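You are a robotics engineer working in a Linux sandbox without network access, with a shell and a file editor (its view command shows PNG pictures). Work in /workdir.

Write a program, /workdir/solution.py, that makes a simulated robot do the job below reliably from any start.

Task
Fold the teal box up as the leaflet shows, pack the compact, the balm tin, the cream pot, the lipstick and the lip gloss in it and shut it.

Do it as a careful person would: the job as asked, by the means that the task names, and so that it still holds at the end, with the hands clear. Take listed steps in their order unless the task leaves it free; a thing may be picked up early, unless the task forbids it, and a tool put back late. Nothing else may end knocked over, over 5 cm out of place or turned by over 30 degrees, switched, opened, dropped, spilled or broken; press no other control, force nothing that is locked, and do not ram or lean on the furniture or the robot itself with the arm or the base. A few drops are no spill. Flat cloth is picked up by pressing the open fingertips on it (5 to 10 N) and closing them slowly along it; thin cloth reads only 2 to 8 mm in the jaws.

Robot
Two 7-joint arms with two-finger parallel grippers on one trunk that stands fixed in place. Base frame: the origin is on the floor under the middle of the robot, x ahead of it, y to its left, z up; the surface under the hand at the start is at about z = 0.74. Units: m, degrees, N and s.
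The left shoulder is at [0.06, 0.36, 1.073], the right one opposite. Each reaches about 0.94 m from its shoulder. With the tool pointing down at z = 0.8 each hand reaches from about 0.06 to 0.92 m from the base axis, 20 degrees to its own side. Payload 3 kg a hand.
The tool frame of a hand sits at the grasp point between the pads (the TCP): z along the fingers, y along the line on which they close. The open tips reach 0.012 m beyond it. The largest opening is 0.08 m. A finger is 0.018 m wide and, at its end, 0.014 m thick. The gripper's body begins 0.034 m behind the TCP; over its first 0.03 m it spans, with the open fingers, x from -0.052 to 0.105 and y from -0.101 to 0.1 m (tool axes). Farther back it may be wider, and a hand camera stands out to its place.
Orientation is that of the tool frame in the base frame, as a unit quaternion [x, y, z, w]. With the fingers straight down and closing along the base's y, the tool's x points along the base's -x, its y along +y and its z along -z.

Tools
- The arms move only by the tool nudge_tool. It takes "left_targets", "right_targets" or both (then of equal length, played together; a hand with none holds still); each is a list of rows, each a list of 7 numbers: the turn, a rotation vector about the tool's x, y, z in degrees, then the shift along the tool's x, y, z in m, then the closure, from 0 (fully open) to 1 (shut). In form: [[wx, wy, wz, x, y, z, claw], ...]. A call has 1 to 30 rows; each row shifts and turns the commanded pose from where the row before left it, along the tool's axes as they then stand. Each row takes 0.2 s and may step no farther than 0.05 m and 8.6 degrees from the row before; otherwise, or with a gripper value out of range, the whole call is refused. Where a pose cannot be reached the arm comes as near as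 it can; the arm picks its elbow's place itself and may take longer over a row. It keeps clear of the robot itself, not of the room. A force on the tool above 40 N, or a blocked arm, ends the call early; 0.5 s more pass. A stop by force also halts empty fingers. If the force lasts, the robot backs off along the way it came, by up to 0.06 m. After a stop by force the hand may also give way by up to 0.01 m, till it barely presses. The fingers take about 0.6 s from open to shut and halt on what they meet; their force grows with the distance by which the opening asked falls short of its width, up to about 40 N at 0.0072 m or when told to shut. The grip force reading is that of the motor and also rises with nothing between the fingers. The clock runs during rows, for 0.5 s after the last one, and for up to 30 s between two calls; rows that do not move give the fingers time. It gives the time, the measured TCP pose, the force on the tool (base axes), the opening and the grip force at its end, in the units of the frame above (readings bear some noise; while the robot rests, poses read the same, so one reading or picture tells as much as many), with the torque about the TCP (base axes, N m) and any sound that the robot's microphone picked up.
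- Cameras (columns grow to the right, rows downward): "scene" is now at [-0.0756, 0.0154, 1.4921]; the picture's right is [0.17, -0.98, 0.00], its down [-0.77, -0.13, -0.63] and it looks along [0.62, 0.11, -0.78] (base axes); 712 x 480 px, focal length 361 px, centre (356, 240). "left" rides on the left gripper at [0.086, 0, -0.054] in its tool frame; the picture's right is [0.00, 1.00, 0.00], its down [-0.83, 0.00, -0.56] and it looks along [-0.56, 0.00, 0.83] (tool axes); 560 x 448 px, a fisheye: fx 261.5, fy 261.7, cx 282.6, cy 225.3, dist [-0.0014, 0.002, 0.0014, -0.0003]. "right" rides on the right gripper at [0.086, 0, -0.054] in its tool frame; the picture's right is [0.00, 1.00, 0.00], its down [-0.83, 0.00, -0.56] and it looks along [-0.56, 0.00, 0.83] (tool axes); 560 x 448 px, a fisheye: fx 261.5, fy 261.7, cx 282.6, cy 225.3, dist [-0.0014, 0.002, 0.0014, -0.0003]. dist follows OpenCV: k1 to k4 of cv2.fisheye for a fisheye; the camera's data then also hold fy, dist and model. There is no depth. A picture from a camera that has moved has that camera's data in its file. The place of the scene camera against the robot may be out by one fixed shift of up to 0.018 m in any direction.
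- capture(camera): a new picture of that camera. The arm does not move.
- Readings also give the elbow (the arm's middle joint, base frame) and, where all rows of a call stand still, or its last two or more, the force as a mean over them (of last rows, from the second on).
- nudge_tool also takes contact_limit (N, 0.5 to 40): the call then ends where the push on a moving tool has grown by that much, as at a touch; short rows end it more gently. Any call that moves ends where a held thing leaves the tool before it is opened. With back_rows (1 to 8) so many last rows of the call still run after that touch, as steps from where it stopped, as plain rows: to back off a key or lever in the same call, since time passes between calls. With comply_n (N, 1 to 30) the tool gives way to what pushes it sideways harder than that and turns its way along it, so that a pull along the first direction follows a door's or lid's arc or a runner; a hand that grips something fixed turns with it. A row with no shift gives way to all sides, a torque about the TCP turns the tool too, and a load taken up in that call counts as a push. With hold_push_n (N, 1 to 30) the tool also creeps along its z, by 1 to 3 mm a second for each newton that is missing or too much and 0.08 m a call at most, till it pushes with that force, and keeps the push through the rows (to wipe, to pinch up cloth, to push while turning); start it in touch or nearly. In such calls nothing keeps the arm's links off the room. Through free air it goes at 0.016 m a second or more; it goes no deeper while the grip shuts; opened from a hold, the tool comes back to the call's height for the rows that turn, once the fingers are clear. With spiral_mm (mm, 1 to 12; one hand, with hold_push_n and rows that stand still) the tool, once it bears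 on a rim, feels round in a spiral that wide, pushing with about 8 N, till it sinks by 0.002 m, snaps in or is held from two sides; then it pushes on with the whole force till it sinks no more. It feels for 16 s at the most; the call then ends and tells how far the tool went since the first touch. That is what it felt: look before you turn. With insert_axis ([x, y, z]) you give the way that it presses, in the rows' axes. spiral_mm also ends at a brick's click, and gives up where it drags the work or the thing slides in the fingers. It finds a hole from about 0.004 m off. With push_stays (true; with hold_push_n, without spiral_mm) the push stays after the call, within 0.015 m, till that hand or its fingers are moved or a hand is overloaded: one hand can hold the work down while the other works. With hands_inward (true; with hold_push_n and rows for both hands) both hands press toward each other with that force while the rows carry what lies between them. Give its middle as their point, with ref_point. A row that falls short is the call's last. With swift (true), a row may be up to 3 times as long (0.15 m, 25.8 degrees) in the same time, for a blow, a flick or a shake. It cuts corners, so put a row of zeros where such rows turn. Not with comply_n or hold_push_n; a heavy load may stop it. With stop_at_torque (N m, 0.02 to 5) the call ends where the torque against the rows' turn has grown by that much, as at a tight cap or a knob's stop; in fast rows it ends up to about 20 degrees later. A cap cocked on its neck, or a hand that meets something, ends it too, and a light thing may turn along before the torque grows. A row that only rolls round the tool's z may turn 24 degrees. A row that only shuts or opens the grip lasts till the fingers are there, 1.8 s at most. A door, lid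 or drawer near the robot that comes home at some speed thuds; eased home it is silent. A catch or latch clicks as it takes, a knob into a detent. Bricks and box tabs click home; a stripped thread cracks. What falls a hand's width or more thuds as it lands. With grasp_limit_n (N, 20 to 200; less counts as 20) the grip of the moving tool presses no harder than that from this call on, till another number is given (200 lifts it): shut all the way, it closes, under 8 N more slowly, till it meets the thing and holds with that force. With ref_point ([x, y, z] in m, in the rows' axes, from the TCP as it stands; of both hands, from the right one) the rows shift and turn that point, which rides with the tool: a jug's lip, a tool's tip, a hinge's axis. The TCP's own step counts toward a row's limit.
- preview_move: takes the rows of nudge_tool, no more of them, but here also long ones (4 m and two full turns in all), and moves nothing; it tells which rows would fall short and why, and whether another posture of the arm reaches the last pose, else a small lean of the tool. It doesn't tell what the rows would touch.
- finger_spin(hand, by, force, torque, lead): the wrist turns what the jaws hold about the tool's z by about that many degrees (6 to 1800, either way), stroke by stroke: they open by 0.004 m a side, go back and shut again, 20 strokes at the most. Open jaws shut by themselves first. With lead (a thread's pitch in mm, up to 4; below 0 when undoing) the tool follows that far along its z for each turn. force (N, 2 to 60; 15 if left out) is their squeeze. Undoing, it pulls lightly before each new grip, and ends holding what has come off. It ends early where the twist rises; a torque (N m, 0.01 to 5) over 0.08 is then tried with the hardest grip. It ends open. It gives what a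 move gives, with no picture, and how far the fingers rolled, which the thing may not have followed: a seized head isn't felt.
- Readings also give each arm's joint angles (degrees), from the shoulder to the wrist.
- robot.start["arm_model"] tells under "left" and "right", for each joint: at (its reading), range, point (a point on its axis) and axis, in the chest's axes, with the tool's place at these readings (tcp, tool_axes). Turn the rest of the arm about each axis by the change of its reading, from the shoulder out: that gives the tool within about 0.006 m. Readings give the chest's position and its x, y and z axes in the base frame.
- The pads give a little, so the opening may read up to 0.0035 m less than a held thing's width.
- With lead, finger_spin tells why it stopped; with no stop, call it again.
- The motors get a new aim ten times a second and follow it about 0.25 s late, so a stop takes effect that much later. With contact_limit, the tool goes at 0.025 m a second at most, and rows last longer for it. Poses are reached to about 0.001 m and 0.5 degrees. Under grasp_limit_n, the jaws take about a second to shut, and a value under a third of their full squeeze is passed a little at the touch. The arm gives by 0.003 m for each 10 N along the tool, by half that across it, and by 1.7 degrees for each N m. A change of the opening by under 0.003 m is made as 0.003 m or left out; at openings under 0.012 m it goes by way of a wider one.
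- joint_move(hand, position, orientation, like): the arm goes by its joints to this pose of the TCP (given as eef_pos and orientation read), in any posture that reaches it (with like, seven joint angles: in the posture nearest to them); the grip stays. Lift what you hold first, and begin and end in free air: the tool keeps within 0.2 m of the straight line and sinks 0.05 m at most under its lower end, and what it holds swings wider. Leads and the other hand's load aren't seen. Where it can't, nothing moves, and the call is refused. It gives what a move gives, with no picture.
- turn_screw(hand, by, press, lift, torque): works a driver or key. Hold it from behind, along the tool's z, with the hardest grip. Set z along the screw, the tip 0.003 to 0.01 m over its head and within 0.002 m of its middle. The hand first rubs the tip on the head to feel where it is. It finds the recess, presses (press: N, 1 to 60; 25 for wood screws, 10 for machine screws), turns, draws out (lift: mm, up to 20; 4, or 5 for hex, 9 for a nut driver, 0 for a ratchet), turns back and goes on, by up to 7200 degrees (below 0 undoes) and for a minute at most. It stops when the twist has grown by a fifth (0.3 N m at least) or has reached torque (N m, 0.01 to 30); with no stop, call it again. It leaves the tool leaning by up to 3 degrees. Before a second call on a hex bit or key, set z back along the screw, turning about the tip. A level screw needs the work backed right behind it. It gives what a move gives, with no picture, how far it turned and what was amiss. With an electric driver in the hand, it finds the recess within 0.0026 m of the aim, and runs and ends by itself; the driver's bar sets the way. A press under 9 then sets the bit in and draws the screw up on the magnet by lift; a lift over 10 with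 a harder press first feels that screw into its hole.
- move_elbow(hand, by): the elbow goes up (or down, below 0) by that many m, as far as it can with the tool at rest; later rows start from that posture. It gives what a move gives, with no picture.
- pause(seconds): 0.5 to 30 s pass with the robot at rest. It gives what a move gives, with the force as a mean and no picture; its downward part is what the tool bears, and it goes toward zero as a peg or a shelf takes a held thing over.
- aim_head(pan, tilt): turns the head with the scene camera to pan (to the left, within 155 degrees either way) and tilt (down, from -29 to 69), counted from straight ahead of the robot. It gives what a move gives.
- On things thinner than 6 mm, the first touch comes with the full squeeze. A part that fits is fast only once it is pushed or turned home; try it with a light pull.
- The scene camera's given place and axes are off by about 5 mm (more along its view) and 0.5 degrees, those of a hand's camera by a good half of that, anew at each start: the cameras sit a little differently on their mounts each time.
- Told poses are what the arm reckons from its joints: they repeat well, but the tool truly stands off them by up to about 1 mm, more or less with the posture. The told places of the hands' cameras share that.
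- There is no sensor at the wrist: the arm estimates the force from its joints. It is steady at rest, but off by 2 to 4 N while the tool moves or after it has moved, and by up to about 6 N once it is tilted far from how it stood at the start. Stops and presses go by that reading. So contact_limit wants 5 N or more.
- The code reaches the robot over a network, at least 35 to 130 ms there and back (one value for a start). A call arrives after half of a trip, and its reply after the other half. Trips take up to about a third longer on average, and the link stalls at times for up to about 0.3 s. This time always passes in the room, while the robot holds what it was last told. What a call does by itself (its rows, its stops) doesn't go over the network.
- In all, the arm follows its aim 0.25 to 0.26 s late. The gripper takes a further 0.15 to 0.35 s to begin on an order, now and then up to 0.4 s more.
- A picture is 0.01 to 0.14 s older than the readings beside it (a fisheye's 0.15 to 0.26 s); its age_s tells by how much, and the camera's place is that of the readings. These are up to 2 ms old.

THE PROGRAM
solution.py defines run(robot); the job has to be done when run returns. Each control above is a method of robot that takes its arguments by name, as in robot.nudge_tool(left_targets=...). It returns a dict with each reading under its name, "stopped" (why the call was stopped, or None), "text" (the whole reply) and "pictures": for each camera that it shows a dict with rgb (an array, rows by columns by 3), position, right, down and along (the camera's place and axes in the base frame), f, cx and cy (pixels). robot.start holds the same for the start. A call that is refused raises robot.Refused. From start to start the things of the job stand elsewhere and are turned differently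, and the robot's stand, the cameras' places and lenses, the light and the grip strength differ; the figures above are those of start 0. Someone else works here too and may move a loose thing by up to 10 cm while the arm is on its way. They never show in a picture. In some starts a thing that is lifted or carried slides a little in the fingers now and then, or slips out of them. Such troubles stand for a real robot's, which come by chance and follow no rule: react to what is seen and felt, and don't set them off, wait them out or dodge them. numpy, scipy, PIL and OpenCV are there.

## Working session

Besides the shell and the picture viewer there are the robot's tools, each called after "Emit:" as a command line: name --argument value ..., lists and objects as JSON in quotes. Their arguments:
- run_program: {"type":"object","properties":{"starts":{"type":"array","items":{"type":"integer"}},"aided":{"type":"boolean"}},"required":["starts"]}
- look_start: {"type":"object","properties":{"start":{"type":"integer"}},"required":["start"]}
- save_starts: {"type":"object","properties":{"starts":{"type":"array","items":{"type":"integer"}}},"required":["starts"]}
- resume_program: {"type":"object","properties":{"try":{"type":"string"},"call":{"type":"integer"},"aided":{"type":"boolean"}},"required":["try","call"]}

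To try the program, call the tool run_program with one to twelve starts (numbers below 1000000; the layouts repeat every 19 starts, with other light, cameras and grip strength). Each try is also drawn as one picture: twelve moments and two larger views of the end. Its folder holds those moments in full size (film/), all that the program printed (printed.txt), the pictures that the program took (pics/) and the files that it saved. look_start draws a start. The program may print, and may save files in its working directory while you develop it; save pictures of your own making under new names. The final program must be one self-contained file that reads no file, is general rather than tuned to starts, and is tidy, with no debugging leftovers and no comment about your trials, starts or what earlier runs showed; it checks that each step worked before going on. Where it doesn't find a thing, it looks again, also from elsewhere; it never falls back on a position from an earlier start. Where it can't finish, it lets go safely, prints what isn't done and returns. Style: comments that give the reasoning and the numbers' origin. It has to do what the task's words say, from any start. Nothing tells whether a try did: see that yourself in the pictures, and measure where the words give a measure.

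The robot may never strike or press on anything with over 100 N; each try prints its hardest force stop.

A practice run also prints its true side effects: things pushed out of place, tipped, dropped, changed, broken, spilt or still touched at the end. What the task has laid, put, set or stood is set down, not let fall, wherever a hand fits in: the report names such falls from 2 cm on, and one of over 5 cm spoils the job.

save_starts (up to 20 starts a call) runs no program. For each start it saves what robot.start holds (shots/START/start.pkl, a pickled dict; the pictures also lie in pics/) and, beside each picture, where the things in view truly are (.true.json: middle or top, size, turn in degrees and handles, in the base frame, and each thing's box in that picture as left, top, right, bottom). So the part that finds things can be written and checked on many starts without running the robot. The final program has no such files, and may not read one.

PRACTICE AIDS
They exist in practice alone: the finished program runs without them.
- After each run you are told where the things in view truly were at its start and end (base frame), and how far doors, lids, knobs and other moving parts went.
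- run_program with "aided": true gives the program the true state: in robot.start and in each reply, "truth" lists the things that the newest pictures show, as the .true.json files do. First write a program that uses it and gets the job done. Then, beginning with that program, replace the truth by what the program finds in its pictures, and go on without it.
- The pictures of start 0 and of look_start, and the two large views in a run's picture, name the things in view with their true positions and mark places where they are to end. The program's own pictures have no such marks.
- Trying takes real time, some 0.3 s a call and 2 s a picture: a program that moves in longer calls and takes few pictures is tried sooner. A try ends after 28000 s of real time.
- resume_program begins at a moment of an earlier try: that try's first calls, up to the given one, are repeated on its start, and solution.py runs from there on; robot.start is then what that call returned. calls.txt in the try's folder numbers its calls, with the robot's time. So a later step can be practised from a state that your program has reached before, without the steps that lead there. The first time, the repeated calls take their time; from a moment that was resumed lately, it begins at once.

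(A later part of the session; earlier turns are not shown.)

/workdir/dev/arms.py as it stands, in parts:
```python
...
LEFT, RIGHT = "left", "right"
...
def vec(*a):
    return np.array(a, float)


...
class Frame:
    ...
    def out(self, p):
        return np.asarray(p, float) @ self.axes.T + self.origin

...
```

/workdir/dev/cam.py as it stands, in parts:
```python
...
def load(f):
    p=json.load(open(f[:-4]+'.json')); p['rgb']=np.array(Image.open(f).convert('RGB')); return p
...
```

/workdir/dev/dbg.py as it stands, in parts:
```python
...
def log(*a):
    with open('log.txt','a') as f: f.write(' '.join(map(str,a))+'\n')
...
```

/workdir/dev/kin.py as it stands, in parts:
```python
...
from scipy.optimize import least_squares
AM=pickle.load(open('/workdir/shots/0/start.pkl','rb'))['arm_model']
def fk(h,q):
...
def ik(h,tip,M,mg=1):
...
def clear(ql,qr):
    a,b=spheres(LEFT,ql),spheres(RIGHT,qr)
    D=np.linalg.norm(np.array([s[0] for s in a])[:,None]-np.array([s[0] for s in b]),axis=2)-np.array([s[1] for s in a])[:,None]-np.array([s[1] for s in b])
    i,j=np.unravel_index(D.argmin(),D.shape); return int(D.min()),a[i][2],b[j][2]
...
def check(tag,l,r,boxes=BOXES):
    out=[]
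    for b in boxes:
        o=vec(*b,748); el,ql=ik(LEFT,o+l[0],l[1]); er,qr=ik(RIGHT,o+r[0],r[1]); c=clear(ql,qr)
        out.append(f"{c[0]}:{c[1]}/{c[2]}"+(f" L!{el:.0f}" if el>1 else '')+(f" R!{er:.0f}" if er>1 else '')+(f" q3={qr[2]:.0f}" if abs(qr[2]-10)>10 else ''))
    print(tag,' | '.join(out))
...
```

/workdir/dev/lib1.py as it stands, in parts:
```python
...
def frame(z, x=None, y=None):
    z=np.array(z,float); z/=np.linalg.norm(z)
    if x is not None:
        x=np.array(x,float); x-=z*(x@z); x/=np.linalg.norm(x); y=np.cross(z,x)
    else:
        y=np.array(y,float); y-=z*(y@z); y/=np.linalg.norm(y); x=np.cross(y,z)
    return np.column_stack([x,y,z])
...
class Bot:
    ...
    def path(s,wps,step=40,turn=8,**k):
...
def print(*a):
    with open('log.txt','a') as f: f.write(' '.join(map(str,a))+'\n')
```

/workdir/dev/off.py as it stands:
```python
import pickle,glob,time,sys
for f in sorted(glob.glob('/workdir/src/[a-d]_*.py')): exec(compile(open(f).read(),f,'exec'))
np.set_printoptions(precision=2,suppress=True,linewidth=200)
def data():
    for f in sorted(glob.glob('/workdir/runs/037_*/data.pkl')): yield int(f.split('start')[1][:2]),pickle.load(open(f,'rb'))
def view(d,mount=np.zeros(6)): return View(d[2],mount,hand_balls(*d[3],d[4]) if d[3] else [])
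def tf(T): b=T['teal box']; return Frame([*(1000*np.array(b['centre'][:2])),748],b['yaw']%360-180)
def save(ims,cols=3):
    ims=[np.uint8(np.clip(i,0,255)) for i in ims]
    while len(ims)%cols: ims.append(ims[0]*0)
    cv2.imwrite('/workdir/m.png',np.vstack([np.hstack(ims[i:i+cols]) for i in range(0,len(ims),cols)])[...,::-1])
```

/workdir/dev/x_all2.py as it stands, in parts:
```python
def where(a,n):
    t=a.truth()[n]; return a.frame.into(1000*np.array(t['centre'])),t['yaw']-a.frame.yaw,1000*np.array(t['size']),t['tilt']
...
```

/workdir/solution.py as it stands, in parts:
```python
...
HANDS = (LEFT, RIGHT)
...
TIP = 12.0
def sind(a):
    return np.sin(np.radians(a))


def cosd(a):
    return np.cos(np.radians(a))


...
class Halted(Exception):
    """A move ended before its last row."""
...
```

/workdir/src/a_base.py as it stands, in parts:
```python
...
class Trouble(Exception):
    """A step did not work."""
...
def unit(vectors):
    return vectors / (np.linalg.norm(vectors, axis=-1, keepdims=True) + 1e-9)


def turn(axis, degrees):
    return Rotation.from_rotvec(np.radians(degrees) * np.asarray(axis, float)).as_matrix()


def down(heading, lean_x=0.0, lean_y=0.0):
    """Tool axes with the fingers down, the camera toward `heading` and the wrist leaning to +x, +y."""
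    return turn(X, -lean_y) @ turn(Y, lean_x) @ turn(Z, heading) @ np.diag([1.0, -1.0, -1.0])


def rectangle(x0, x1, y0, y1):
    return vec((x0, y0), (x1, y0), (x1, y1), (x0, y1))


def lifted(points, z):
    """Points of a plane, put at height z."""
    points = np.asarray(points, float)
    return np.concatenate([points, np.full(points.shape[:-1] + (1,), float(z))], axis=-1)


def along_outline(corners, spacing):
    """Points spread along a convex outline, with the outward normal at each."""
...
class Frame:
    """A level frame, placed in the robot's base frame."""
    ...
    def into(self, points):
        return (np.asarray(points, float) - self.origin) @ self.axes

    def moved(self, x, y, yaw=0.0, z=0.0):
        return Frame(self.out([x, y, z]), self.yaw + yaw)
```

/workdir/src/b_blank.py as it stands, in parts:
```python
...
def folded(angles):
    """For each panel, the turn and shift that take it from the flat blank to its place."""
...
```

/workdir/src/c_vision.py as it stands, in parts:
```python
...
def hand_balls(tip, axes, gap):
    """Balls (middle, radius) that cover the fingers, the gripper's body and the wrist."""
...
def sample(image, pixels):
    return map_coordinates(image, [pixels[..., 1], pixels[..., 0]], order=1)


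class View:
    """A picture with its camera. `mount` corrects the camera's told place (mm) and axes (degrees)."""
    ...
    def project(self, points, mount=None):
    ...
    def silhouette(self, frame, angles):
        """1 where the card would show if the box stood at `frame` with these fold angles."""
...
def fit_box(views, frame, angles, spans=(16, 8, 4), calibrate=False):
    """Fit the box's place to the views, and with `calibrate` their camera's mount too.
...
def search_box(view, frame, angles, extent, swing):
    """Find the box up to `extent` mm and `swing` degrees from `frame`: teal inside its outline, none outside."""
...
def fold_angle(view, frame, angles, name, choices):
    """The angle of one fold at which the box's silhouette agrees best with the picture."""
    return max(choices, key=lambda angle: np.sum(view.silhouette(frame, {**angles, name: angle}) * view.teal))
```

View /workdir/m.png

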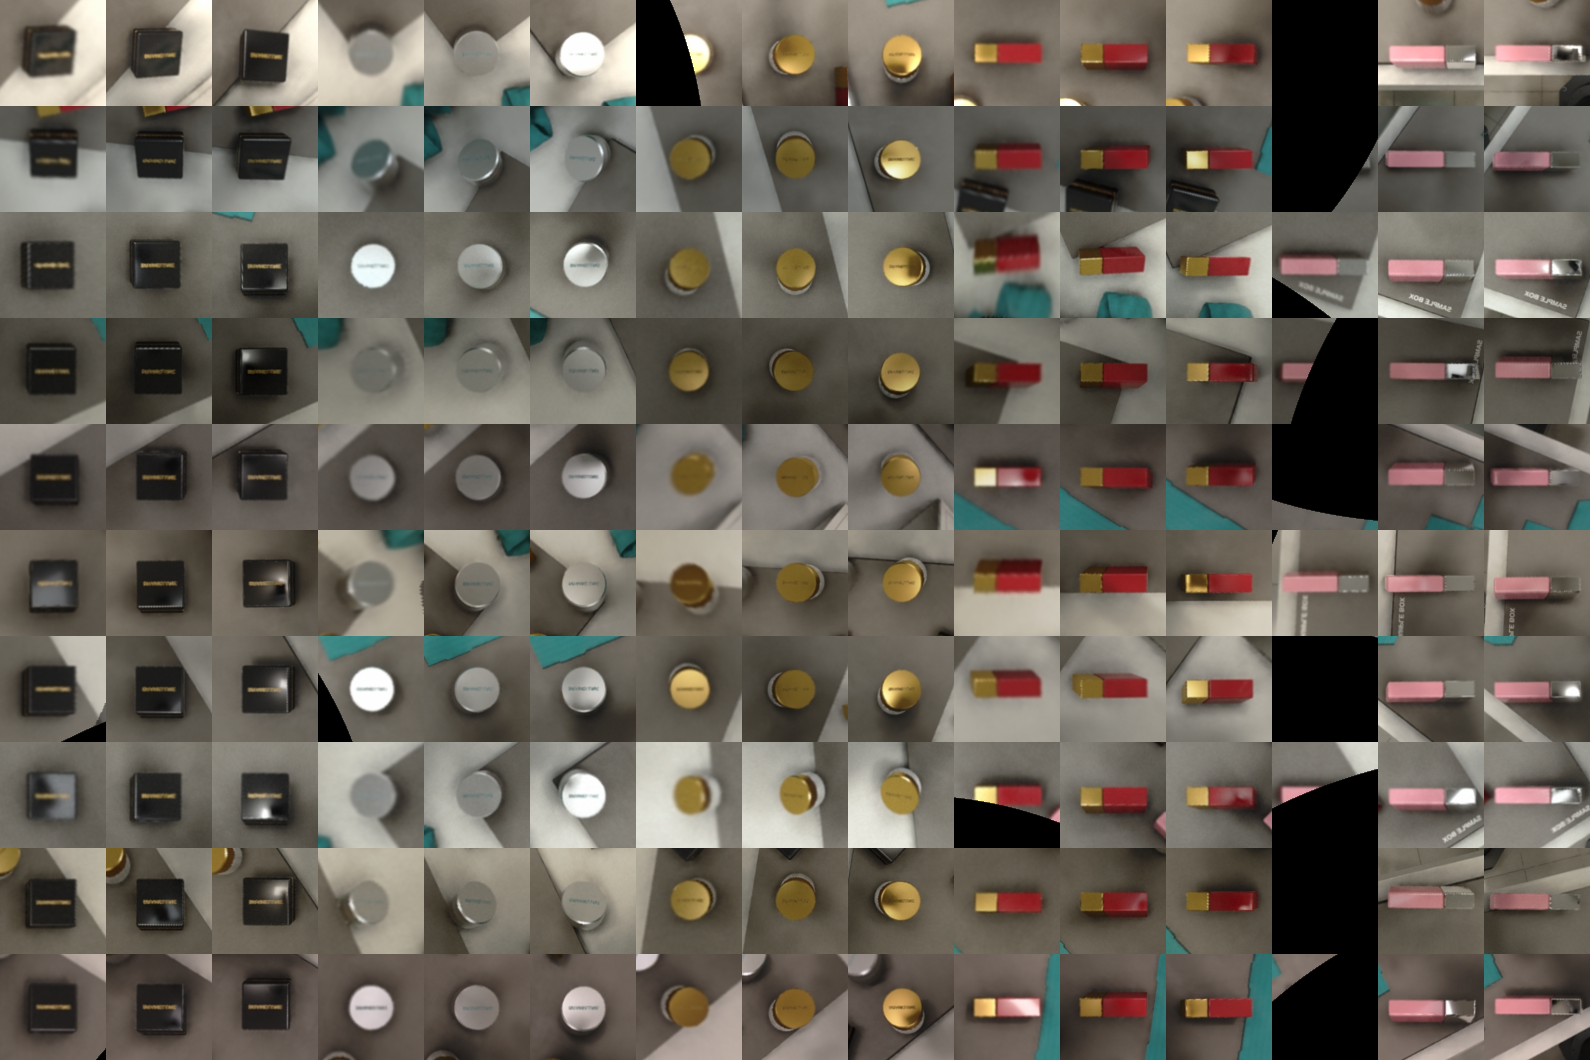

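```bash
cd /workdir && cat > src/d_things.py <<'E'
# ---------------------------------------------------- the board and the goods

BOARD_HEIGHT = 8.0


def ramp(values, low, high):
    return np.clip((values - low) / (high - low), 0, 1)


def colour_maps(rgb):
    """How far each pixel has each colour. Ratios of the channels don't change with shade."""
    red, green, blue = np.moveaxis(rgb + 8, -1, 0)
    warm, yellow = (red - green) / (red + green), (green - blue) / (green + blue)
    maps = {"red": ramp(warm, 0.25, 0.4) * ramp(yellow, 0.25, 0.15),
            "gold": ramp(yellow, 0.12, 0.25) * ramp(warm, -0.05, 0.0),
            "pink": ramp(warm - yellow, 0.08, 0.16) * ramp(warm, 0.38, 0.3),
            "dark": -1.3 * np.log(np.maximum(red, green))}
    maps["plain"] = 1 - maps["red"] - maps["gold"] - maps["pink"]
    return maps


class Thing:
    """A flat-topped thing. Its length runs along its own x; `coloured` is the part of it that has its colour."""

    def __init__(self, name, size, colour, symmetry, coloured=1.0):
        self.name, self.colour, self.symmetry, self.coloured = name, colour, symmetry, coloured
        self.length, self.width, self.height = size
        self.round = symmetry == 0
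        self.place = None      # a Frame under its middle
        self.packed = False

    def distance(self, points):
        """From points in the thing's own frame to its outline; below 0 inside."""
        if self.round:
            return np.linalg.norm(points[..., :2], axis=-1) - self.width / 2
        beyond = np.abs(points[..., :2]) - [self.length / 2, self.width / 2]
        return np.linalg.norm(np.maximum(beyond, 0), axis=-1) + np.minimum(beyond.max(axis=-1), 0)

    def distance_from(self, points):
        """The same for points in the base frame."""
        return self.distance(self.place.into(points))

    def templates(self, yaw, grain):
        """Weights for the two edge maps along its outline, and for its face and the ring round it."""
        count = int(np.hypot(self.length, self.width) / 2 / grain + 18 / grain)
        line = np.arange(-count, count + 1) * grain
        own = lifted(np.stack(np.meshgrid(line, line), axis=-1), 0) @ turn(Z, yaw)
        distance = self.distance(own)
        slope_y, slope_x = np.gradient(distance, grain)
        rim = np.exp(-(distance / grain) ** 2)
        face = (distance < -1) & (own[..., 0] < self.length * (self.coloured - 0.5))
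        ring = (distance < 16) & ~face & (np.abs(distance) > 1)
        return [np.float32(weights) for weights in (rim * (slope_x ** 2 - slope_y ** 2) / rim.sum(),
                rim * 2 * slope_x * slope_y / rim.sum(), face / face.sum(), ring / ring.sum())]


def new_goods():
    """The goods with their sizes, the wide ones first: they need the most room for the fingers."""
    return [Thing("compact", (54, 54, 18), "dark", 90), Thing("balm tin", (50, 50, 19), "plain", 0),
            Thing("cream pot", (44, 44, 24), "gold", 0), Thing("lipstick", (74, 21, 21), "red", 360, 0.66),
            Thing("lip gloss", (96, 18, 18), "pink", 360, 0.66)]


def plan_maps(views, points, colour, grain):
    """Edge directions and one colour on a level grid of points, averaged over the views.

    Only what lies at the grid's height falls together in all views, so the
    top of a thing stands out from its sides, its shadow and its highlights.
    """
    total, weight = 0, 0
    for view in views:
        pixels = np.float32(view.project(points))
        rgb = cv2.remap(view.rgb, pixels, None, cv2.INTER_LINEAR)
        seen = cv2.erode(cv2.remap(view.clear, pixels, None, cv2.INTER_NEAREST), np.ones((3, 3)))
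        seen *= np.float32(200 / np.linalg.norm(points - view.place, axis=-1)) ** 3  # near views are sharper
        slope_x, slope_y = (cv2.Sobel(np.log(rgb + 15), -1, *order) / 8 for order in ((1, 0), (0, 1)))
        xx, yy, xy = (np.mean(a * b, axis=-1) for a, b in ((slope_x, slope_x), (slope_y, slope_y), (slope_x, slope_y)))
        # An edge counts in full from about 2 % of brightness a mm, however strong it is.
        strength = xx + yy + (0.02 * min(grain, 1.0)) ** 2
        total = total + seen * np.array([(xx - yy) / strength, 2 * xy / strength, colour_maps(rgb)[colour]])
        weight = weight + seen
    return np.float32(total / (weight + 1e-6)), np.float32(weight > 0)


def match_thing(views, thing, area, extent, grain, yaws, allowed):
    """The best place for a thing that stands at the level of the frame `area`, and its score (up to 2)."""
    xs, ys = (np.arange(-half, half + grain, grain) for half in extent)
    points = area.out(lifted(np.stack(np.meshgrid(xs, ys), axis=-1), thing.height))
    (straight, slanted, colour), seen = plan_maps(views, points, thing.colour, grain)
    free, best = allowed(points), (-np.inf, None)

    def weighed(image, weights):
        return cv2.filter2D(image, -1, weights, borderType=cv2.BORDER_CONSTANT)

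    for yaw in yaws:
        on_straight, on_slanted, face, ring = thing.templates(yaw, grain)
        edges = weighed(straight, on_straight) + weighed(slanted, on_slanted)
        shown = weighed(seen, face)
        inside, outside = weighed(colour, face) / (shown + 1e-3), weighed(colour, ring) / (weighed(seen, ring) + 1e-3)
        # Bare metal has no colour of its own: there the outline has to tell.
        tint = edges + inside - 1 if thing.colour == "plain" else np.tanh(1.3 * (inside - outside))
        score = np.where(free & (shown > 0.6), edges + tint, -1)
        spot = np.unravel_index(score.argmax(), score.shape)
        if score[spot] > best[0]:
            best = score[spot], Frame(points[spot] - thing.height * Z, area.yaw + yaw)
    return best


def find_board(views, box):
    """The board under the blank; its own x runs across the robot, like its length."""
    board = Thing("board", (880, 340, 0), "dark", 180)
    board.place = Frame(box.origin, 90)
    for grain, yaws in ((6.0, np.arange(-24, 25, 1.5)), (2.5, np.arange(-1.2, 1.3, 0.3))):
        score, board.place = match_thing(views, board, board.place, (600, 330), grain, yaws,
                                         lambda points: np.linalg.norm(points - box.origin, axis=-1) < 160)
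    if score < 0.6:
        raise Trouble("the board under the blank was not found")
    return board


def find_thing(views, thing, board, area, extent, others):
    """Look for one of the goods within `extent` of `area`, away from the `others`. Returns (score, place)."""
    def allowed(points):
        right_level = np.abs(np.clip(board.distance_from(points), -12, 12) - (12 if drop else -12)) < 18
        return np.all([right_level, *(other.distance_from(points) > 4 for other in others)], axis=0)

    found = []
    # Beside the board a thing lies on the table, 8 lower, or leans on the board's edge.
    for drop in (0.0, 6.0):
        level = Frame([*area.origin[:2], board.place.origin[2] - drop], area.yaw)
        _, place = match_thing(views, thing, level, extent, 2.0, range(0, max(thing.symmetry, 1), 8), allowed)
        near = thing.length / 2 + 25
        found.append(match_thing(views, thing, place, (near, near), 0.8, [0] if thing.round else range(-6, 7), allowed))
    return max(found, key=lambda entry: entry[0])


E
cat > /tmp/t4.py <<'E'
exec(open('/workdir/dev/off.py').read())
M=pickle.load(open('/tmp/M.pkl','rb'))
for s,D in data():
    T={}
    for d in D: T.update(d[5])
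    V={i:view(D[i],M[s,LEFT]) for i in range(4,20)}; box=tf(T); t0=time.time()
    board=find_board([V[i] for i in range(4,10)],box); print(s,'board',board.place.origin[:2]-1000*np.array(T['kit board']['centre'][:2]),round(board.place.yaw,1),T['kit board']['yaw'],round(time.time()-t0,1))
    G=new_goods(); done=[]; o=''
    for k in (3,0,2,4,1):
        g=G[k]; t=T[g.name]; c=1000*np.array(t['centre'])
        def e(r): return f"{r[0]:.2f}/{np.linalg.norm((r[1].origin-c)[:2]):.1f}"+('' if g.round else f"/{(r[1].yaw-t['yaw']+45)%90-45:.0f}")
        r=find_thing([V[i] for i in (4,7,8,9)],g,board,box.moved(30,320),(290,200),done); g.place=r[1]
        r0=find_thing([V[i] for i in (4,7,8,9)],g,board,box.moved(30,320),(290,200),done+[g])
        r2=find_thing([V[10+2*k],V[11+2*k]],g,board,Frame(c),(150,150),done); r1=find_thing([V[10+2*k]],g,board,Frame(c),(150,150),done); done.append(g)
        o+=f"  {g.name[-5:]}{'*' if board.distance_from(c)>-3 else ''} ({r0[0]:.2f}) {e(r)} {e(r2)} {e(r1)}"
    print(o,round(time.time()-t0,1))
E
python /tmp/t4.py
```

```text
21 board [-0.5  1.5] 90.0 -90.0 1.8
  stick (0.71) 1.40/1.3/0 1.66/1.6/0 1.68/1.2/0  mpact* (1.16) 1.57/2.2/3 1.66/2.0/3 1.64/3.7/1  m pot (0.56) 1.45/1.2 1.75/1.5 1.76/1.2  gloss* (0.76) 1.40/1.6/1 1.58/1.0/0 1.58/1.2/0  m tin (0.73) 1.44/1.6 1.34/1.8 1.19/2.7 23.1
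22 board [-1.5 -1. ] 90.6 -89.0 1.7
  stick (0.99) 1.65/1.2/-1 1.72/0.6/-1 1.72/1.3/0  mpact* (1.13) 1.61/3.7/1 1.65/2.1/1 1.71/2.1/0  m pot (0.58) 1.71/0.8 1.73/0.6 1.79/1.2  gloss (0.97) 1.56/1.4/0 1.66/0.3/0 1.76/0.6/0  m tin* (0.80) 1.10/3.3 1.09/1.3 1.19/1.6 23.7
24 board [-3.  0.] 90.0 -90.0 1.7
  stick* (1.30) 1.37/1.5/-8 1.50/1.3/-2 1.47/1.3/-3  mpact (1.22) 1.58/3.0/0 1.36/2.4/0 1.68/5.7/-1  m pot (0.79) 1.70/2.8 1.73/2.8 1.78/3.1  gloss (0.88) 1.62/1.9/1 1.62/2.6/0 1.65/2.9/0  m tin (0.77) 1.86/2.1 1.66/2.9 1.83/3.6 22.8
25 board [-1.5  2.5] 90.0 -90.0 1.5
  stick (0.96) 1.61/2.2/1 1.64/1.3/0 1.66/1.7/1  mpact (1.10) 1.60/2.8/0 1.45/2.1/0 1.51/2.6/0  m pot (0.65) 1.72/0.6 1.78/1.7 1.79/2.1  gloss (1.02) 1.63/1.0/0 1.65/1.7/0 1.72/2.6/0  m tin* (0.78) 1.04/5.6 0.97/80.4 1.02/69.7 23.5
27 board [-0.5  1.5] 90.3 -90.0 1.6
  stick (0.76) 1.54/0.4/0 1.65/1.5/0 1.73/0.8/0  mpact (1.24) 1.63/1.2/0 1.41/4.6/0 1.58/3.8/0  m pot* (0.65) 1.53/7.9 1.62/1.7 1.78/3.5  gloss (0.82) 1.57/0.6/0 1.61/0.3/0 1.62/0.3/0  m tin (0.78) 1.69/1.6 1.81/1.6 1.94/0.9 23.6
32 board [-1.5  0.5] 90.0 -90.0 1.7
  stick (1.24) 1.58/2.2/-1 1.71/0.6/0 1.71/0.9/0  mpact (0.93) 1.52/1.1/-1 1.48/1.8/0 1.63/2.7/-1  m pot (0.78) 1.60/1.9 1.72/1.7 1.71/1.2  gloss (0.82) 1.57/0.2/0 1.51/1.0/0 1.65/0.6/-1  m tin (0.75) 1.42/1.5 1.49/1.8 1.61/2.3 23.7
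34 board [ 0.5 -1. ] 90.0 -90.0 1.5
  stick* (0.91) 1.54/3.8/0 1.51/1.4/0 1.65/2.3/0  mpact (1.07) 1.68/2.9/0 1.48/1.1/0 1.60/2.2/1  m pot (0.64) 1.74/0.6 1.77/0.6 1.78/0.6  gloss (0.91) 1.62/1.1/0 1.71/0.5/-1 1.74/0.8/-1  m tin (0.85) 1.89/0.9 1.85/0.6 1.90/0.9 22.5
35 board [-1.5  1.5] 90.3 -90.0 1.6
  stick (0.70) 1.37/0.9/0 1.52/1.7/0 1.71/1.5/0  mpact (0.80) 1.36/2.2/0 1.42/2.4/0 1.56/4.9/1  m pot* (0.55) 1.65/1.9 1.68/1.2 1.76/1.0  gloss (0.93) 1.66/0.4/0 1.70/0.8/0 1.70/1.1/0  m tin (0.76) 1.44/2.7 1.56/1.6 1.56/2.4 22.5
36 board [-1.5  1.5] 90.0 -90.0 1.7
  stick (0.72) 1.61/1.4/0 1.64/1.0/0 1.62/1.0/0  mpact (1.12) 1.62/1.2/0 1.41/1.8/0 1.53/2.0/0  m pot (0.60) 1.72/1.0 1.76/1.4 1.77/1.8  gloss* (1.14) 1.64/0.1/0 1.51/1.0/1 1.55/1.3/1  m tin* (0.81) 1.05/3.6 1.09/112.4 1.07/103.8 22.7
38 board [-1.5  1.5] 90.0 -90.0 1.6
  stick (0.72) 1.55/0.6/-1 1.69/0.6/-1 1.71/0.6/0  mpact (1.06) 1.45/0.2/0 1.37/2.1/-1 1.47/3.7/1  m pot (0.68) 1.70/1.0 1.70/0.6 1.75/1.0  gloss (0.95) 1.71/0.6/0 1.60/0.6/0 1.64/1.1/0  m tin (0.79) 1.82/1.3 1.77/0.9 1.92/0.9 22.0
```

```bash
cd /workdir && cat > /tmp/t5.py <<'E'
exec(open('/workdir/dev/off.py').read())
M=pickle.load(open('/tmp/M.pkl','rb')); ims=[]
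for s,D in data():
    if s not in (22,25,36): continue
    t=D[12][5]['balm tin']; c=1000*np.array(t['centre']); g=np.arange(-130,130,0.8); P=lifted(np.stack(np.meshgrid(g,g),-1),9.5)+c
    V=[view(D[i],M[s,LEFT]) for i in (12,13)]
    for v in V: p=v.project(P); ims.append(cv2.remap(v.rgb,np.float32(p),None,1)*(0.5+0.5*sample(v.clear,p))[...,None])
    (a,b,col),seen=plan_maps(V,P,'plain',0.8); ims.append(np.dstack([128+127*a,128+127*b,128-127*a]))
    r=match_thing(V,new_goods()[1],Frame(c-9.5*Z),(130,130),0.8,[0],lambda p:np.linalg.norm(p-c,axis=-1)>30); print(r[0],r[1].origin-c)
    cv2.circle(ims[-1],tuple(np.int32((r[1].origin-c)[:2]/0.8+162)),31,(255,255,255))
save(ims,3)
E
python /tmp/t5.py
```

```text
0.78516597 [60.4 94.  -9.5]
0.9524181 [31.6 74.  -9.5]
1.0397172 [56.4 99.6 -9.5]
```

View /workdir/m.png

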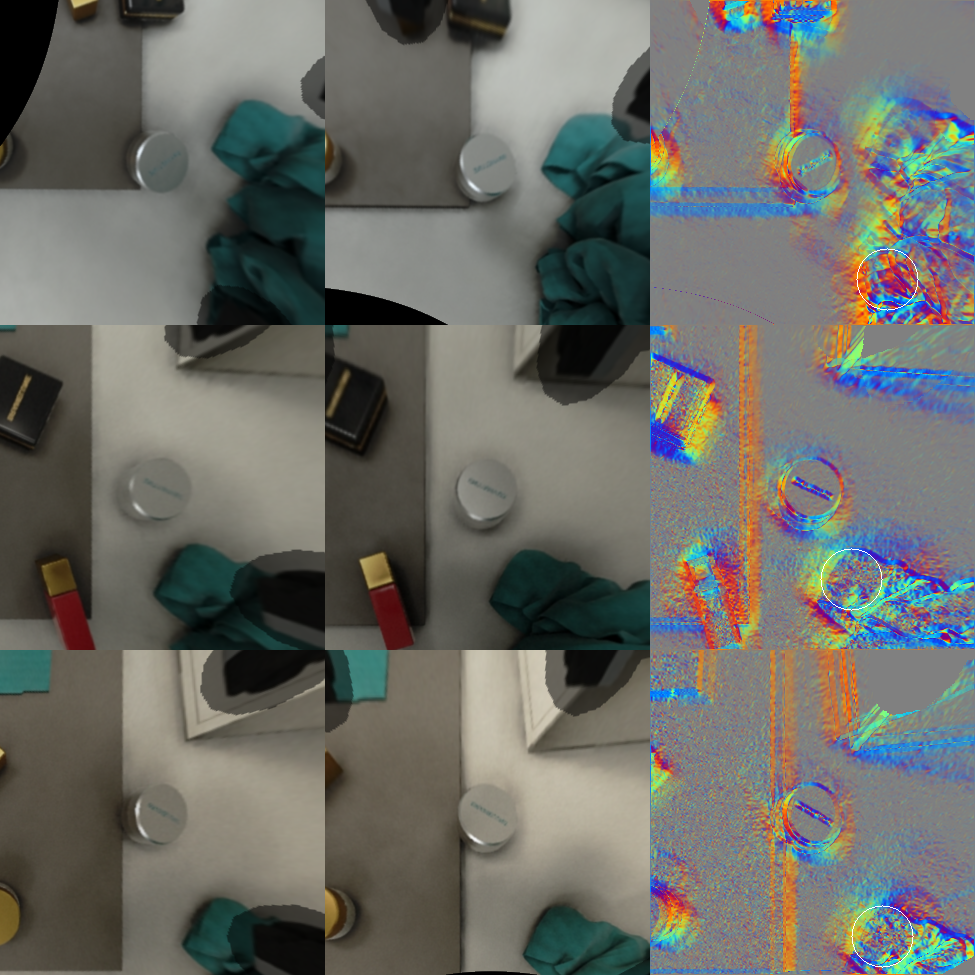

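```bash
cd /workdir && python - <<'E'
s=open('src/d_things.py').read()
s=s.replace('''            "dark": -1.3 * np.log(np.maximum(red, green))}
    maps["plain"] = 1 - maps["red"] - maps["gold"] - maps["pink"]
''','''            "teal": ramp(warm, -0.15, -0.28)}
    maps["plain"] = 1 - sum(maps.values())
    maps["dark"] = -1.3 * np.log(np.maximum(red, green)) - 0.8 * maps["teal"]
''')
s=s.replace('strength = xx + yy + (0.02 * min(grain, 1.0)) ** 2','strength = cv2.dilate(xx + yy, np.ones((3, 3)), iterations=int(np.ceil(2 / grain))) + 0.015 ** 2')
s=s.replace('# An edge counts in full from about 2 % of brightness a mm, however strong it is.','# Faint edges count like strong ones, down to the grain of the picture (1.5 % a pixel).')
s=s.replace('edges = weighed(straight, on_straight) + weighed(slanted, on_slanted)','edges = 1.5 * (weighed(straight, on_straight) + weighed(slanted, on_slanted))')
open('src/d_things.py','w').write(s)
s=open('/tmp/t4.py').read()
s=s.replace("done+[g])","done+[big(g)])").replace("M=pickle","def big(g):\n    b=Thing('',(130,130,0),'',0); b.place=g.place; return b\nM=pickle")
open('/tmp/t4.py','w').write(s)
E
python /tmp/t4.py | grep -v xxx
```

```text
21 board [-0.5  0. ] 90.0 -90.0 1.5
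  stick (0.76) 1.46/0.6/0 1.63/1.6/0 1.70/1.3/0  mpact* (1.05) 1.50/1.6/1 1.55/2.0/4 1.47/3.7/1  m pot (0.53) 1.59/1.2 1.61/1.5 1.67/1.4  gloss* (0.66) 1.46/0.9/1 1.55/1.0/0 1.59/3.5/-1  m tin (0.69) 1.64/1.6 1.11/2.3 1.10/1.1 19.5
22 board [-0.5 -1. ] 90.6 -89.0 1.3
  stick (0.66) 1.73/1.2/-1 1.62/1.3/-1 1.72/1.3/0  mpact* (1.17) 1.57/3.7/1 1.54/2.1/1 1.62/2.1/1  m pot (0.54) 1.70/0.8 1.55/0.6 1.65/1.0  gloss (0.77) 1.62/1.3/0 1.57/1.0/0 1.74/0.3/1  m tin* (0.57) 1.21/3.2 0.80/1.6 0.96/2.4 20.3
24 board [-3.  0.] 90.0 -90.0 1.6
  stick* (0.49) 1.25/1.8/-8 1.31/1.9/0 1.32/0.8/-4  mpact (1.18) 1.41/3.8/0 1.20/4.8/-1 1.52/5.4/-1  m pot (0.71) 1.72/2.8 1.45/2.6 1.64/3.1  gloss (0.75) 1.67/1.3/0 1.56/2.6/0 1.63/3.1/0  m tin (0.49) 1.75/2.1 1.36/3.6 1.63/2.8 22.6
25 board [-1.5  2.5] 90.0 -90.0 1.6
  stick (0.70) 1.59/2.8/1 1.45/1.8/0 1.50/1.5/1  mpact (0.81) 1.51/3.5/0 1.19/3.2/0 1.25/3.7/0  m pot (0.61) 1.67/0.6 1.56/1.7 1.64/2.1  gloss (0.62) 1.63/1.0/1 1.55/1.7/1 1.67/2.2/1  m tin* (0.54) 1.06/4.8 0.81/4.7 1.06/4.7 20.0
27 board [-0.5 -1. ] 90.3 -90.0 1.3
  stick (0.78) 1.50/1.0/0 1.54/0.8/0 1.74/0.6/0  mpact (1.32) 1.53/2.3/0 1.30/3.9/0 1.55/3.2/1  m pot* (0.42) 1.55/6.7 1.41/2.8 1.68/3.7  gloss (0.66) 1.59/0.6/0 1.58/0.5/0 1.62/0.3/0  m tin (0.58) 1.86/1.7 1.54/0.9 1.98/0.6 19.0
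32 board [-1.5  0.5] 90.0 -90.0 1.3
  stick (0.55) 1.64/2.2/0 1.63/0.6/-1 1.63/0.6/0  mpact (0.92) 1.31/1.2/0 1.19/2.8/-1 1.34/3.3/-1  m pot (0.79) 1.58/1.6 1.60/1.7 1.67/1.2  gloss (0.56) 1.56/0.2/-1 1.39/0.3/-1 1.57/0.3/-1  m tin (0.87) 1.54/1.5 1.13/2.3 1.42/2.3 19.0
34 board [ 0.5 -1. ] 90.0 -90.0 1.4
  stick* (0.77) 1.51/4.1/-1 1.25/2.8/1 1.56/4.0/0  mpact (0.74) 1.59/3.6/0 1.25/1.8/1 1.41/2.7/0  m pot (0.65) 1.73/0.6 1.60/0.3 1.63/0.6  gloss (0.48) 1.61/1.0/0 1.65/0.5/-1 1.71/0.8/-1  m tin (0.35) 1.83/0.3 1.74/0.6 1.76/0.6 19.9
35 board [-1.5 -1. ] 90.3 -90.0 1.4
  stick (0.73) 1.40/0.9/0 1.40/1.3/0 1.66/1.7/0  mpact (0.87) 1.27/2.9/0 1.23/2.8/0 1.44/4.2/0  m pot* (0.52) 1.57/1.0 1.52/0.3 1.59/1.0  gloss (0.92) 1.71/1.1/1 1.66/0.8/0 1.74/1.7/0  m tin (0.65) 1.62/3.0 1.38/1.6 1.45/2.4 20.0
36 board [-1.5  1.5] 90.0 -90.0 1.5
  stick (0.73) 1.58/1.4/0 1.44/1.3/0 1.53/1.0/0  mpact (0.93) 1.39/3.4/1 1.18/2.5/0 1.30/3.1/0  m pot (0.51) 1.65/1.8 1.50/1.4 1.63/1.8  gloss* (0.84) 1.48/33.4/0 1.24/35.2/0 1.48/1.0/1  m tin* (0.50) 1.09/3.6 0.66/2.0 1.00/2.5 21.2
38 board [-1.5  0. ] 90.0 -90.0 1.6
  stick (0.70) 1.54/0.6/0 1.57/0.6/-1 1.68/0.6/0  mpact (1.23) 1.25/272.5/32 1.18/2.0/-1 1.29/3.9/1  m pot (0.42) 1.60/1.0 1.47/0.8 1.63/1.0  gloss (0.71) 1.77/0.6/0 1.42/0.6/-1 1.60/1.1/0  m tin (0.61) 1.87/1.3 1.46/0.9 1.86/0.9 24.4
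```

```bash
cd /workdir
cat > /tmp/k.py <<'E'
import sys; sys.path.insert(0,'/workdir/dev')
from kin import *
for z in (0,45,90,170):
    rmin=next(r for r in range(200,400,8) if ik(RIGHT,vec(60+r,-360,748+z),down(270),3)[0]<0.5)
    rmax=[next(r for r in range(900,700,-8) if ik(LEFT,vec(60+r,360,748+z),down(180,-l),3)[0]<0.5) for l in (0,10)]
    print(z,rmin,rmax)
B=[(400,-220),(440,-240),(440,-50),(540,-240),(540,-40),(610,-120)]
check('push120',((-20,70,55),down(90,0,40)),((10,-20,159),down(270,0,-25)),B)
check('guide',((0,66,81),down(90,0,28)),((10,-20,79),down(270,0,-25)),B)
check('farwing',((-30,-140,0),down(90,0,24)),((78,-228,8),down(270,-3,-12)),[(380,-240),(380,-140),(380,-40),(480,-200),(580,-100)])
check('nearwing',((-30,-140,0),down(90,0,24)),((-78,-228,8),down(270,3,-12)),[(500,-220),(500,-140),(500,-40),(620,-100)])
check('nearwing hi',((-30,-140,0),down(90,0,24)),((-60,-228,90),down(270,3,0)),[(500,-220),(500,-140),(500,-40),(620,-100)])
E
timeout 550 python /tmp/k.py
```

```text
0 200 [796, 828]
45 200 [804, 836]
90 280 [804, 836]
170 264 [804, 836]
push120 88:block/finger | 88:block/finger | 88:block/finger | 88:block/finger q3=70 | 88:block/finger | 88:block/finger
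guide 43:block/block | 43:block/block q3=67 | 17:link5/link5 q3=43 | 43:block/block q3=59 | 28:link5/link5 q3=28 | 43:block/block q3=34
farwing 40:link6/link5 q3=26 | 36:link6/link5 q3=32 | 57:hand/block q3=30 | 37:link6/link5 q3=26 | 49:link6/link5 q3=24
nearwing 36:block/block | 29:link5/link5 q3=34 | 36:block/block q3=35 | 36:block/block q3=29
nearwing hi 49:block/block | 40:link5/link5 | 49:block/block | 43:link5/link5
```

```bash
cd /workdir && cat > src/e_arms.py <<'E'
# -------------------------------------------------------------------- moving

class Way:
    """A waypoint of the fingertips, reached in rows of `step` mm; what is None stays as it was."""

    def __init__(self, at=None, axes=None, gap=None, step=45.0):
        self.at, self.axes, self.gap, self.step = at, axes, gap, step


class Arms:
    """Turns waypoints in the box's frame into the robot's relative rows."""

    # The wrists turn about 165 degrees either way from these headings.
    MIDDLE_HEADING = {LEFT: 150, RIGHT: 240}

    def __init__(self, robot):
        self.robot, self.now = robot, dict(robot.start)
        self.box = Frame([0, 0, 0])
        self.clicks = 0
        self.gaps = {hand: FULL_GAP for hand in HANDS}
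        self.aims = {hand: self.measured(hand) for hand in HANDS}
        self.mounts = {camera: np.zeros(6) for camera in (*HANDS, "scene")}
        self.shoulders = {hand: 1000 * (self.now["arm_model"][hand]["point"][1] @ np.array(self.now["chest axes"])
                                        + self.now["chest position"]) for hand in HANDS}

    def measured(self, hand):
        axes = Rotation.from_quat(self.now[hand + "_orientation"]).as_matrix()
        return 1000 * np.array(self.now[hand + "_eef_pos"]) + TIP * axes[:, 2], axes

    def tip(self, hand):
        return self.box.into(self.measured(hand)[0])

    def aim(self, hand):
        return self.box.into(self.aims[hand][0])

    def gap(self, hand):
        return 1000 * self.now[hand + "_opening"]

    def radius(self, hand, points):
        """Level distance from the shoulder, for points in the base frame."""
        return np.linalg.norm((points - self.shoulders[hand])[..., :2], axis=-1)

    def call(self, name, **arguments):
        try:
            reply = getattr(self.robot, name)(**arguments)
        except self.robot.Refused as refusal:
            raise Trouble(f"{name} was refused: {refusal}") from refusal
        self.now.update(reply)
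        self.clicks += sum(line.count("click") for line in reply["text"].splitlines() if line.startswith("heard"))
        return reply

    def wait(self, seconds):
        self.call("pause", seconds=seconds)

    def snap(self, camera):
        """A view with both hands masked out. Pictures lag by up to 0.26 s, hence the rest before."""
        self.wait(0.5)
        picture = self.call("capture", camera=camera)["pictures"][camera]
        balls = [ball for hand in HANDS for ball in hand_balls(*self.measured(hand), self.gap(hand))]
        return View(picture, self.mounts[camera], balls)

    def rows(self, hand, ways):
        """Rows with the aim and gap after each. They are rounded as the robot does, so the aim doesn't drift."""
        (tip, axes), gap, rows = self.aims[hand], self.gaps[hand], []
        for way in ways:
            first_tip, first_axes = tip, axes
            shift = np.zeros(3) if way.at is None else self.box.out(way.at) - tip
            goal = axes if way.axes is None else self.box.axes @ way.axes
            swing = Rotation.from_matrix(axes.T @ goal).as_rotvec()
            gap = gap if way.gap is None else way.gap
            count = int(max(1, np.ceil(np.linalg.norm(shift) / way.step - 0.05),
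                            np.ceil(np.degrees(np.linalg.norm(swing)) / 8.4)))
            for part in np.arange(1, count + 1) / count:
                next_axes = first_axes @ Rotation.from_rotvec(swing * part).as_matrix()
                tcp = tip - TIP * axes[:, 2]
                row_turn = np.degrees(Rotation.from_matrix(axes.T @ next_axes).as_rotvec()).round(2)
                row_shift = (axes.T @ (first_tip + shift * part - TIP * next_axes[:, 2] - tcp)).round(1)
                tcp = tcp + axes @ row_shift
                axes = axes @ Rotation.from_rotvec(np.radians(row_turn)).as_matrix()
                tip = tcp + TIP * axes[:, 2]
                rows.append((np.r_[row_turn, row_shift / 1000, 1 - gap / FULL_GAP].tolist(), (tip, axes), gap))
        return rows

    def play(self, ways, **options):
        """Move one hand or both; `ways` holds each hand's waypoints."""
        rows = {hand: self.rows(hand, ways[hand]) for hand in ways}
        count = max(map(len, rows.values()))
        for steps in rows.values():
            last, aim, gap = steps[-1]
            steps += [([0.0] * 6 + last[6:], aim, gap)] * (count - len(steps))
        for first in range(0, count, 30):
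            part = {hand: steps[first:first + 30] for hand, steps in rows.items()}
            targets = {hand + "_targets": [step[0] for step in steps] for hand, steps in part.items()}
            reply = self.call("nudge_tool", **targets, **options)
            for hand, steps in part.items():
                _, self.aims[hand], self.gaps[hand] = steps[-1]
            if reply["stopped"] or "commanded pose is now" in reply["text"] or "out of reach" in reply["text"]:
                self.aims = {hand: self.measured(hand) for hand in HANDS}  # the robot does the same
                raise Halted(reply["stopped"] or "a pose was out of reach")

    def move(self, hand, *ways, **options):
        self.play({hand: ways}, **options)

    def travel(self, hand, at, axes, gap=None):
        """Up, across and down, with the tips at 90 or more: above the walls and the goods."""
        start, at = self.aim(hand), np.asarray(at, float)
        ways = [Way(lifted(start[:2], 90))] if start[2] < 89 else []
        goal = lifted(at[:2], max(at[2], 90))
        least = self.MIDDLE_HEADING[hand] - 180
        headings = [(np.degrees(np.arctan2(tool[1, 0], tool[0, 0])) - least) % 360 + least
                    for tool in (self.box.axes.T @ self.aims[hand][1], axes)]
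        if abs(headings[1] - headings[0]) > 150:  # the shortest way round might pass the wrist's stop
            ways.append(Way((lifted(start[:2], max(start[2], 90)) + goal) / 2, down(np.mean(headings)), gap))
        self.move(hand, *ways, Way(goal, axes, gap), Way(at))

    def feel(self, hand, *ways):
        """Move until something is touched; tell whether it was. The force reading strays by up to 4 N."""
        try:
            self.move(hand, *ways, contact_limit=7)
        except Halted as halt:
            if "left the tool" in str(halt) or "reach" in str(halt):
                raise
            return True
        return False

    def bear(self, hand, give, lowest):
        """Sink slowly till the arm gives by `give` mm (about 3 N each); False if it meets nothing."""
        while True:
            missing = give - (self.tip(hand)[2] - self.aim(hand)[2])
            if missing < 0.7 or self.aim(hand)[2] <= lowest:
                return missing < 0.7
            self.move(hand, Way(self.aim(hand) - missing * Z, step=1.3))

    def squeeze(self, hand, *ways):
        """Close on card that yields, which the robot may take for a lost hold: go on then."""
        for _ in range(3):
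            try:
                return self.move(hand, *ways)
            except Halted as halt:
                if "left the tool" not in str(halt):
                    raise


E
cat > src/f_bench.py <<'E'
# ------------------------------------------------ knowing where everything is

# With the fingers down, the elbow is fully bent near 285 from the shoulder and straight near 796.
# Each degree of lean toward the shoulder adds 3.
LEAST_RADIUS, MOST_RADIUS = 298.0, 785.0
PARKING = {LEFT: ((-40, 250, 200), down(150)), RIGHT: ((50, -330, 190), down(270))}


class Bench(Arms):
    """Keeps track of the box, the board and the goods, holds the box down and drags it about."""

    def __init__(self, robot):
        super().__init__(robot)
        self.angles = {}       # the folds as they stand
        self.board = None
        self.home = None       # where the blank lay
        self.goods = new_goods()

    def within_reach(self, hand, at):
        """The nearest point to `at` that the hand reaches with its fingers down."""
        offset = (self.box.out(at) - self.shoulders[hand]) * [1, 1, 0]
        radius = np.clip(np.linalg.norm(offset), LEAST_RADIUS + 10, MOST_RADIUS)
        return self.box.into(self.box.out(at) + radius * unit(offset) - offset)

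    def park(self, hand):
        at, axes = PARKING[hand]
        self.travel(hand, self.within_reach(hand, at), axes)

    def let_go(self):
        """Open the jaws on what they hold, rise straight up and park."""
        for hand in HANDS:
            if self.gaps[hand] < self.gap(hand) - 0.5:
                self.squeeze(hand, Way(gap=min(self.gap(hand) + 20, FULL_GAP)))
            start = self.aim(hand)
            self.move(hand, Way(start + 12 * Z, step=4), Way(lifted(start[:2], max(start[2] + 12, 140)), step=20))
            self.park(hand)

    def view_from(self, hand, at, heading):
        self.travel(hand, self.within_reach(hand, at), down(heading), FULL_GAP)
        return self.snap(hand)

    def scan_for_box(self):
        """Find the box roughly with the scene camera, turning the head if need be."""
        for pan in (None, -10, -35, 20):
            if pan is not None:
                self.call("aim_head", pan=pan, tilt=52)
            frame, share = search_box(self.snap("scene"), self.box, self.angles, 300, 42)
            if share > 0.55:
                self.box = frame
                return
        raise Trouble("the teal box was not found")

    def refit(self, view):
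        """Take the box's place from a view; True if it is about where it was thought to be."""
        before = self.box
        frame, share = fit_box([view], before, self.angles)
        if share < 0.8:
            wider, wider_share = search_box(view, before, self.angles, 120, 30)
            if wider_share > share + 0.1:
                frame, share = wider, wider_share
        if share < 0.5:
            raise Trouble("the box does not look as it should")
        self.box = frame
        return np.linalg.norm(frame.origin - before.origin) < 8 and abs(frame.yaw - before.yaw) < 3

    def hover(self, hand, at, axes, gap=None):
        """Bring a hand over the box and look from there, again if the box has been moved meanwhile."""
        for _ in range(4):
            self.travel(hand, at, axes, gap)
            view = self.snap(hand)
            if self.refit(view):
                return view
        raise Trouble("the box does not keep still")

    def measure(self, view, name, choices):
        self.angles[name] = fold_angle(view, self.box, self.angles, name, choices)
        return self.angles[name]

    def feel_level(self):
        """The board's height, from a touch on the middle of the blank."""
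        at = self.within_reach(LEFT, [-20, 30, 45])
        self.travel(LEFT, at, down(150), 0)
        if not (self.feel(LEFT, Way(at - 90 * Z, step=2)) and self.bear(LEFT, 3, -45)):
            raise Trouble("the blank was not felt")
        self.box = self.box.moved(0, 0, z=self.tip(LEFT)[2] - CARD)

    def calibrate(self, hand, stations):
        """Find the camera's true mount from views of the flat blank that differ in place, height and heading."""
        views = [self.view_from(hand, at, heading) for at, heading in stations]
        rough, _ = search_box(views[-1], self.box, {}, 120, 30)
        frame, share = fit_box(views, rough, {}, (40, 20, 10, 5, 4), calibrate=True)
        if share < 0.75:
            raise Trouble("the views of the blank do not agree")
        self.box, self.mounts[hand] = frame, views[0].mount
        return views

    def survey_views(self):
        """Views of the board to the left of the box and of the table behind it."""
        return [self.view_from(LEFT, at, heading) for at, heading in (
            ((-90, 240, 210), 180), ((-80, 400, 210), 180), ((100, 400, 210), 180), ((100, 240, 210), 180))]

    def spot_thing(self, thing, views, area, extent):
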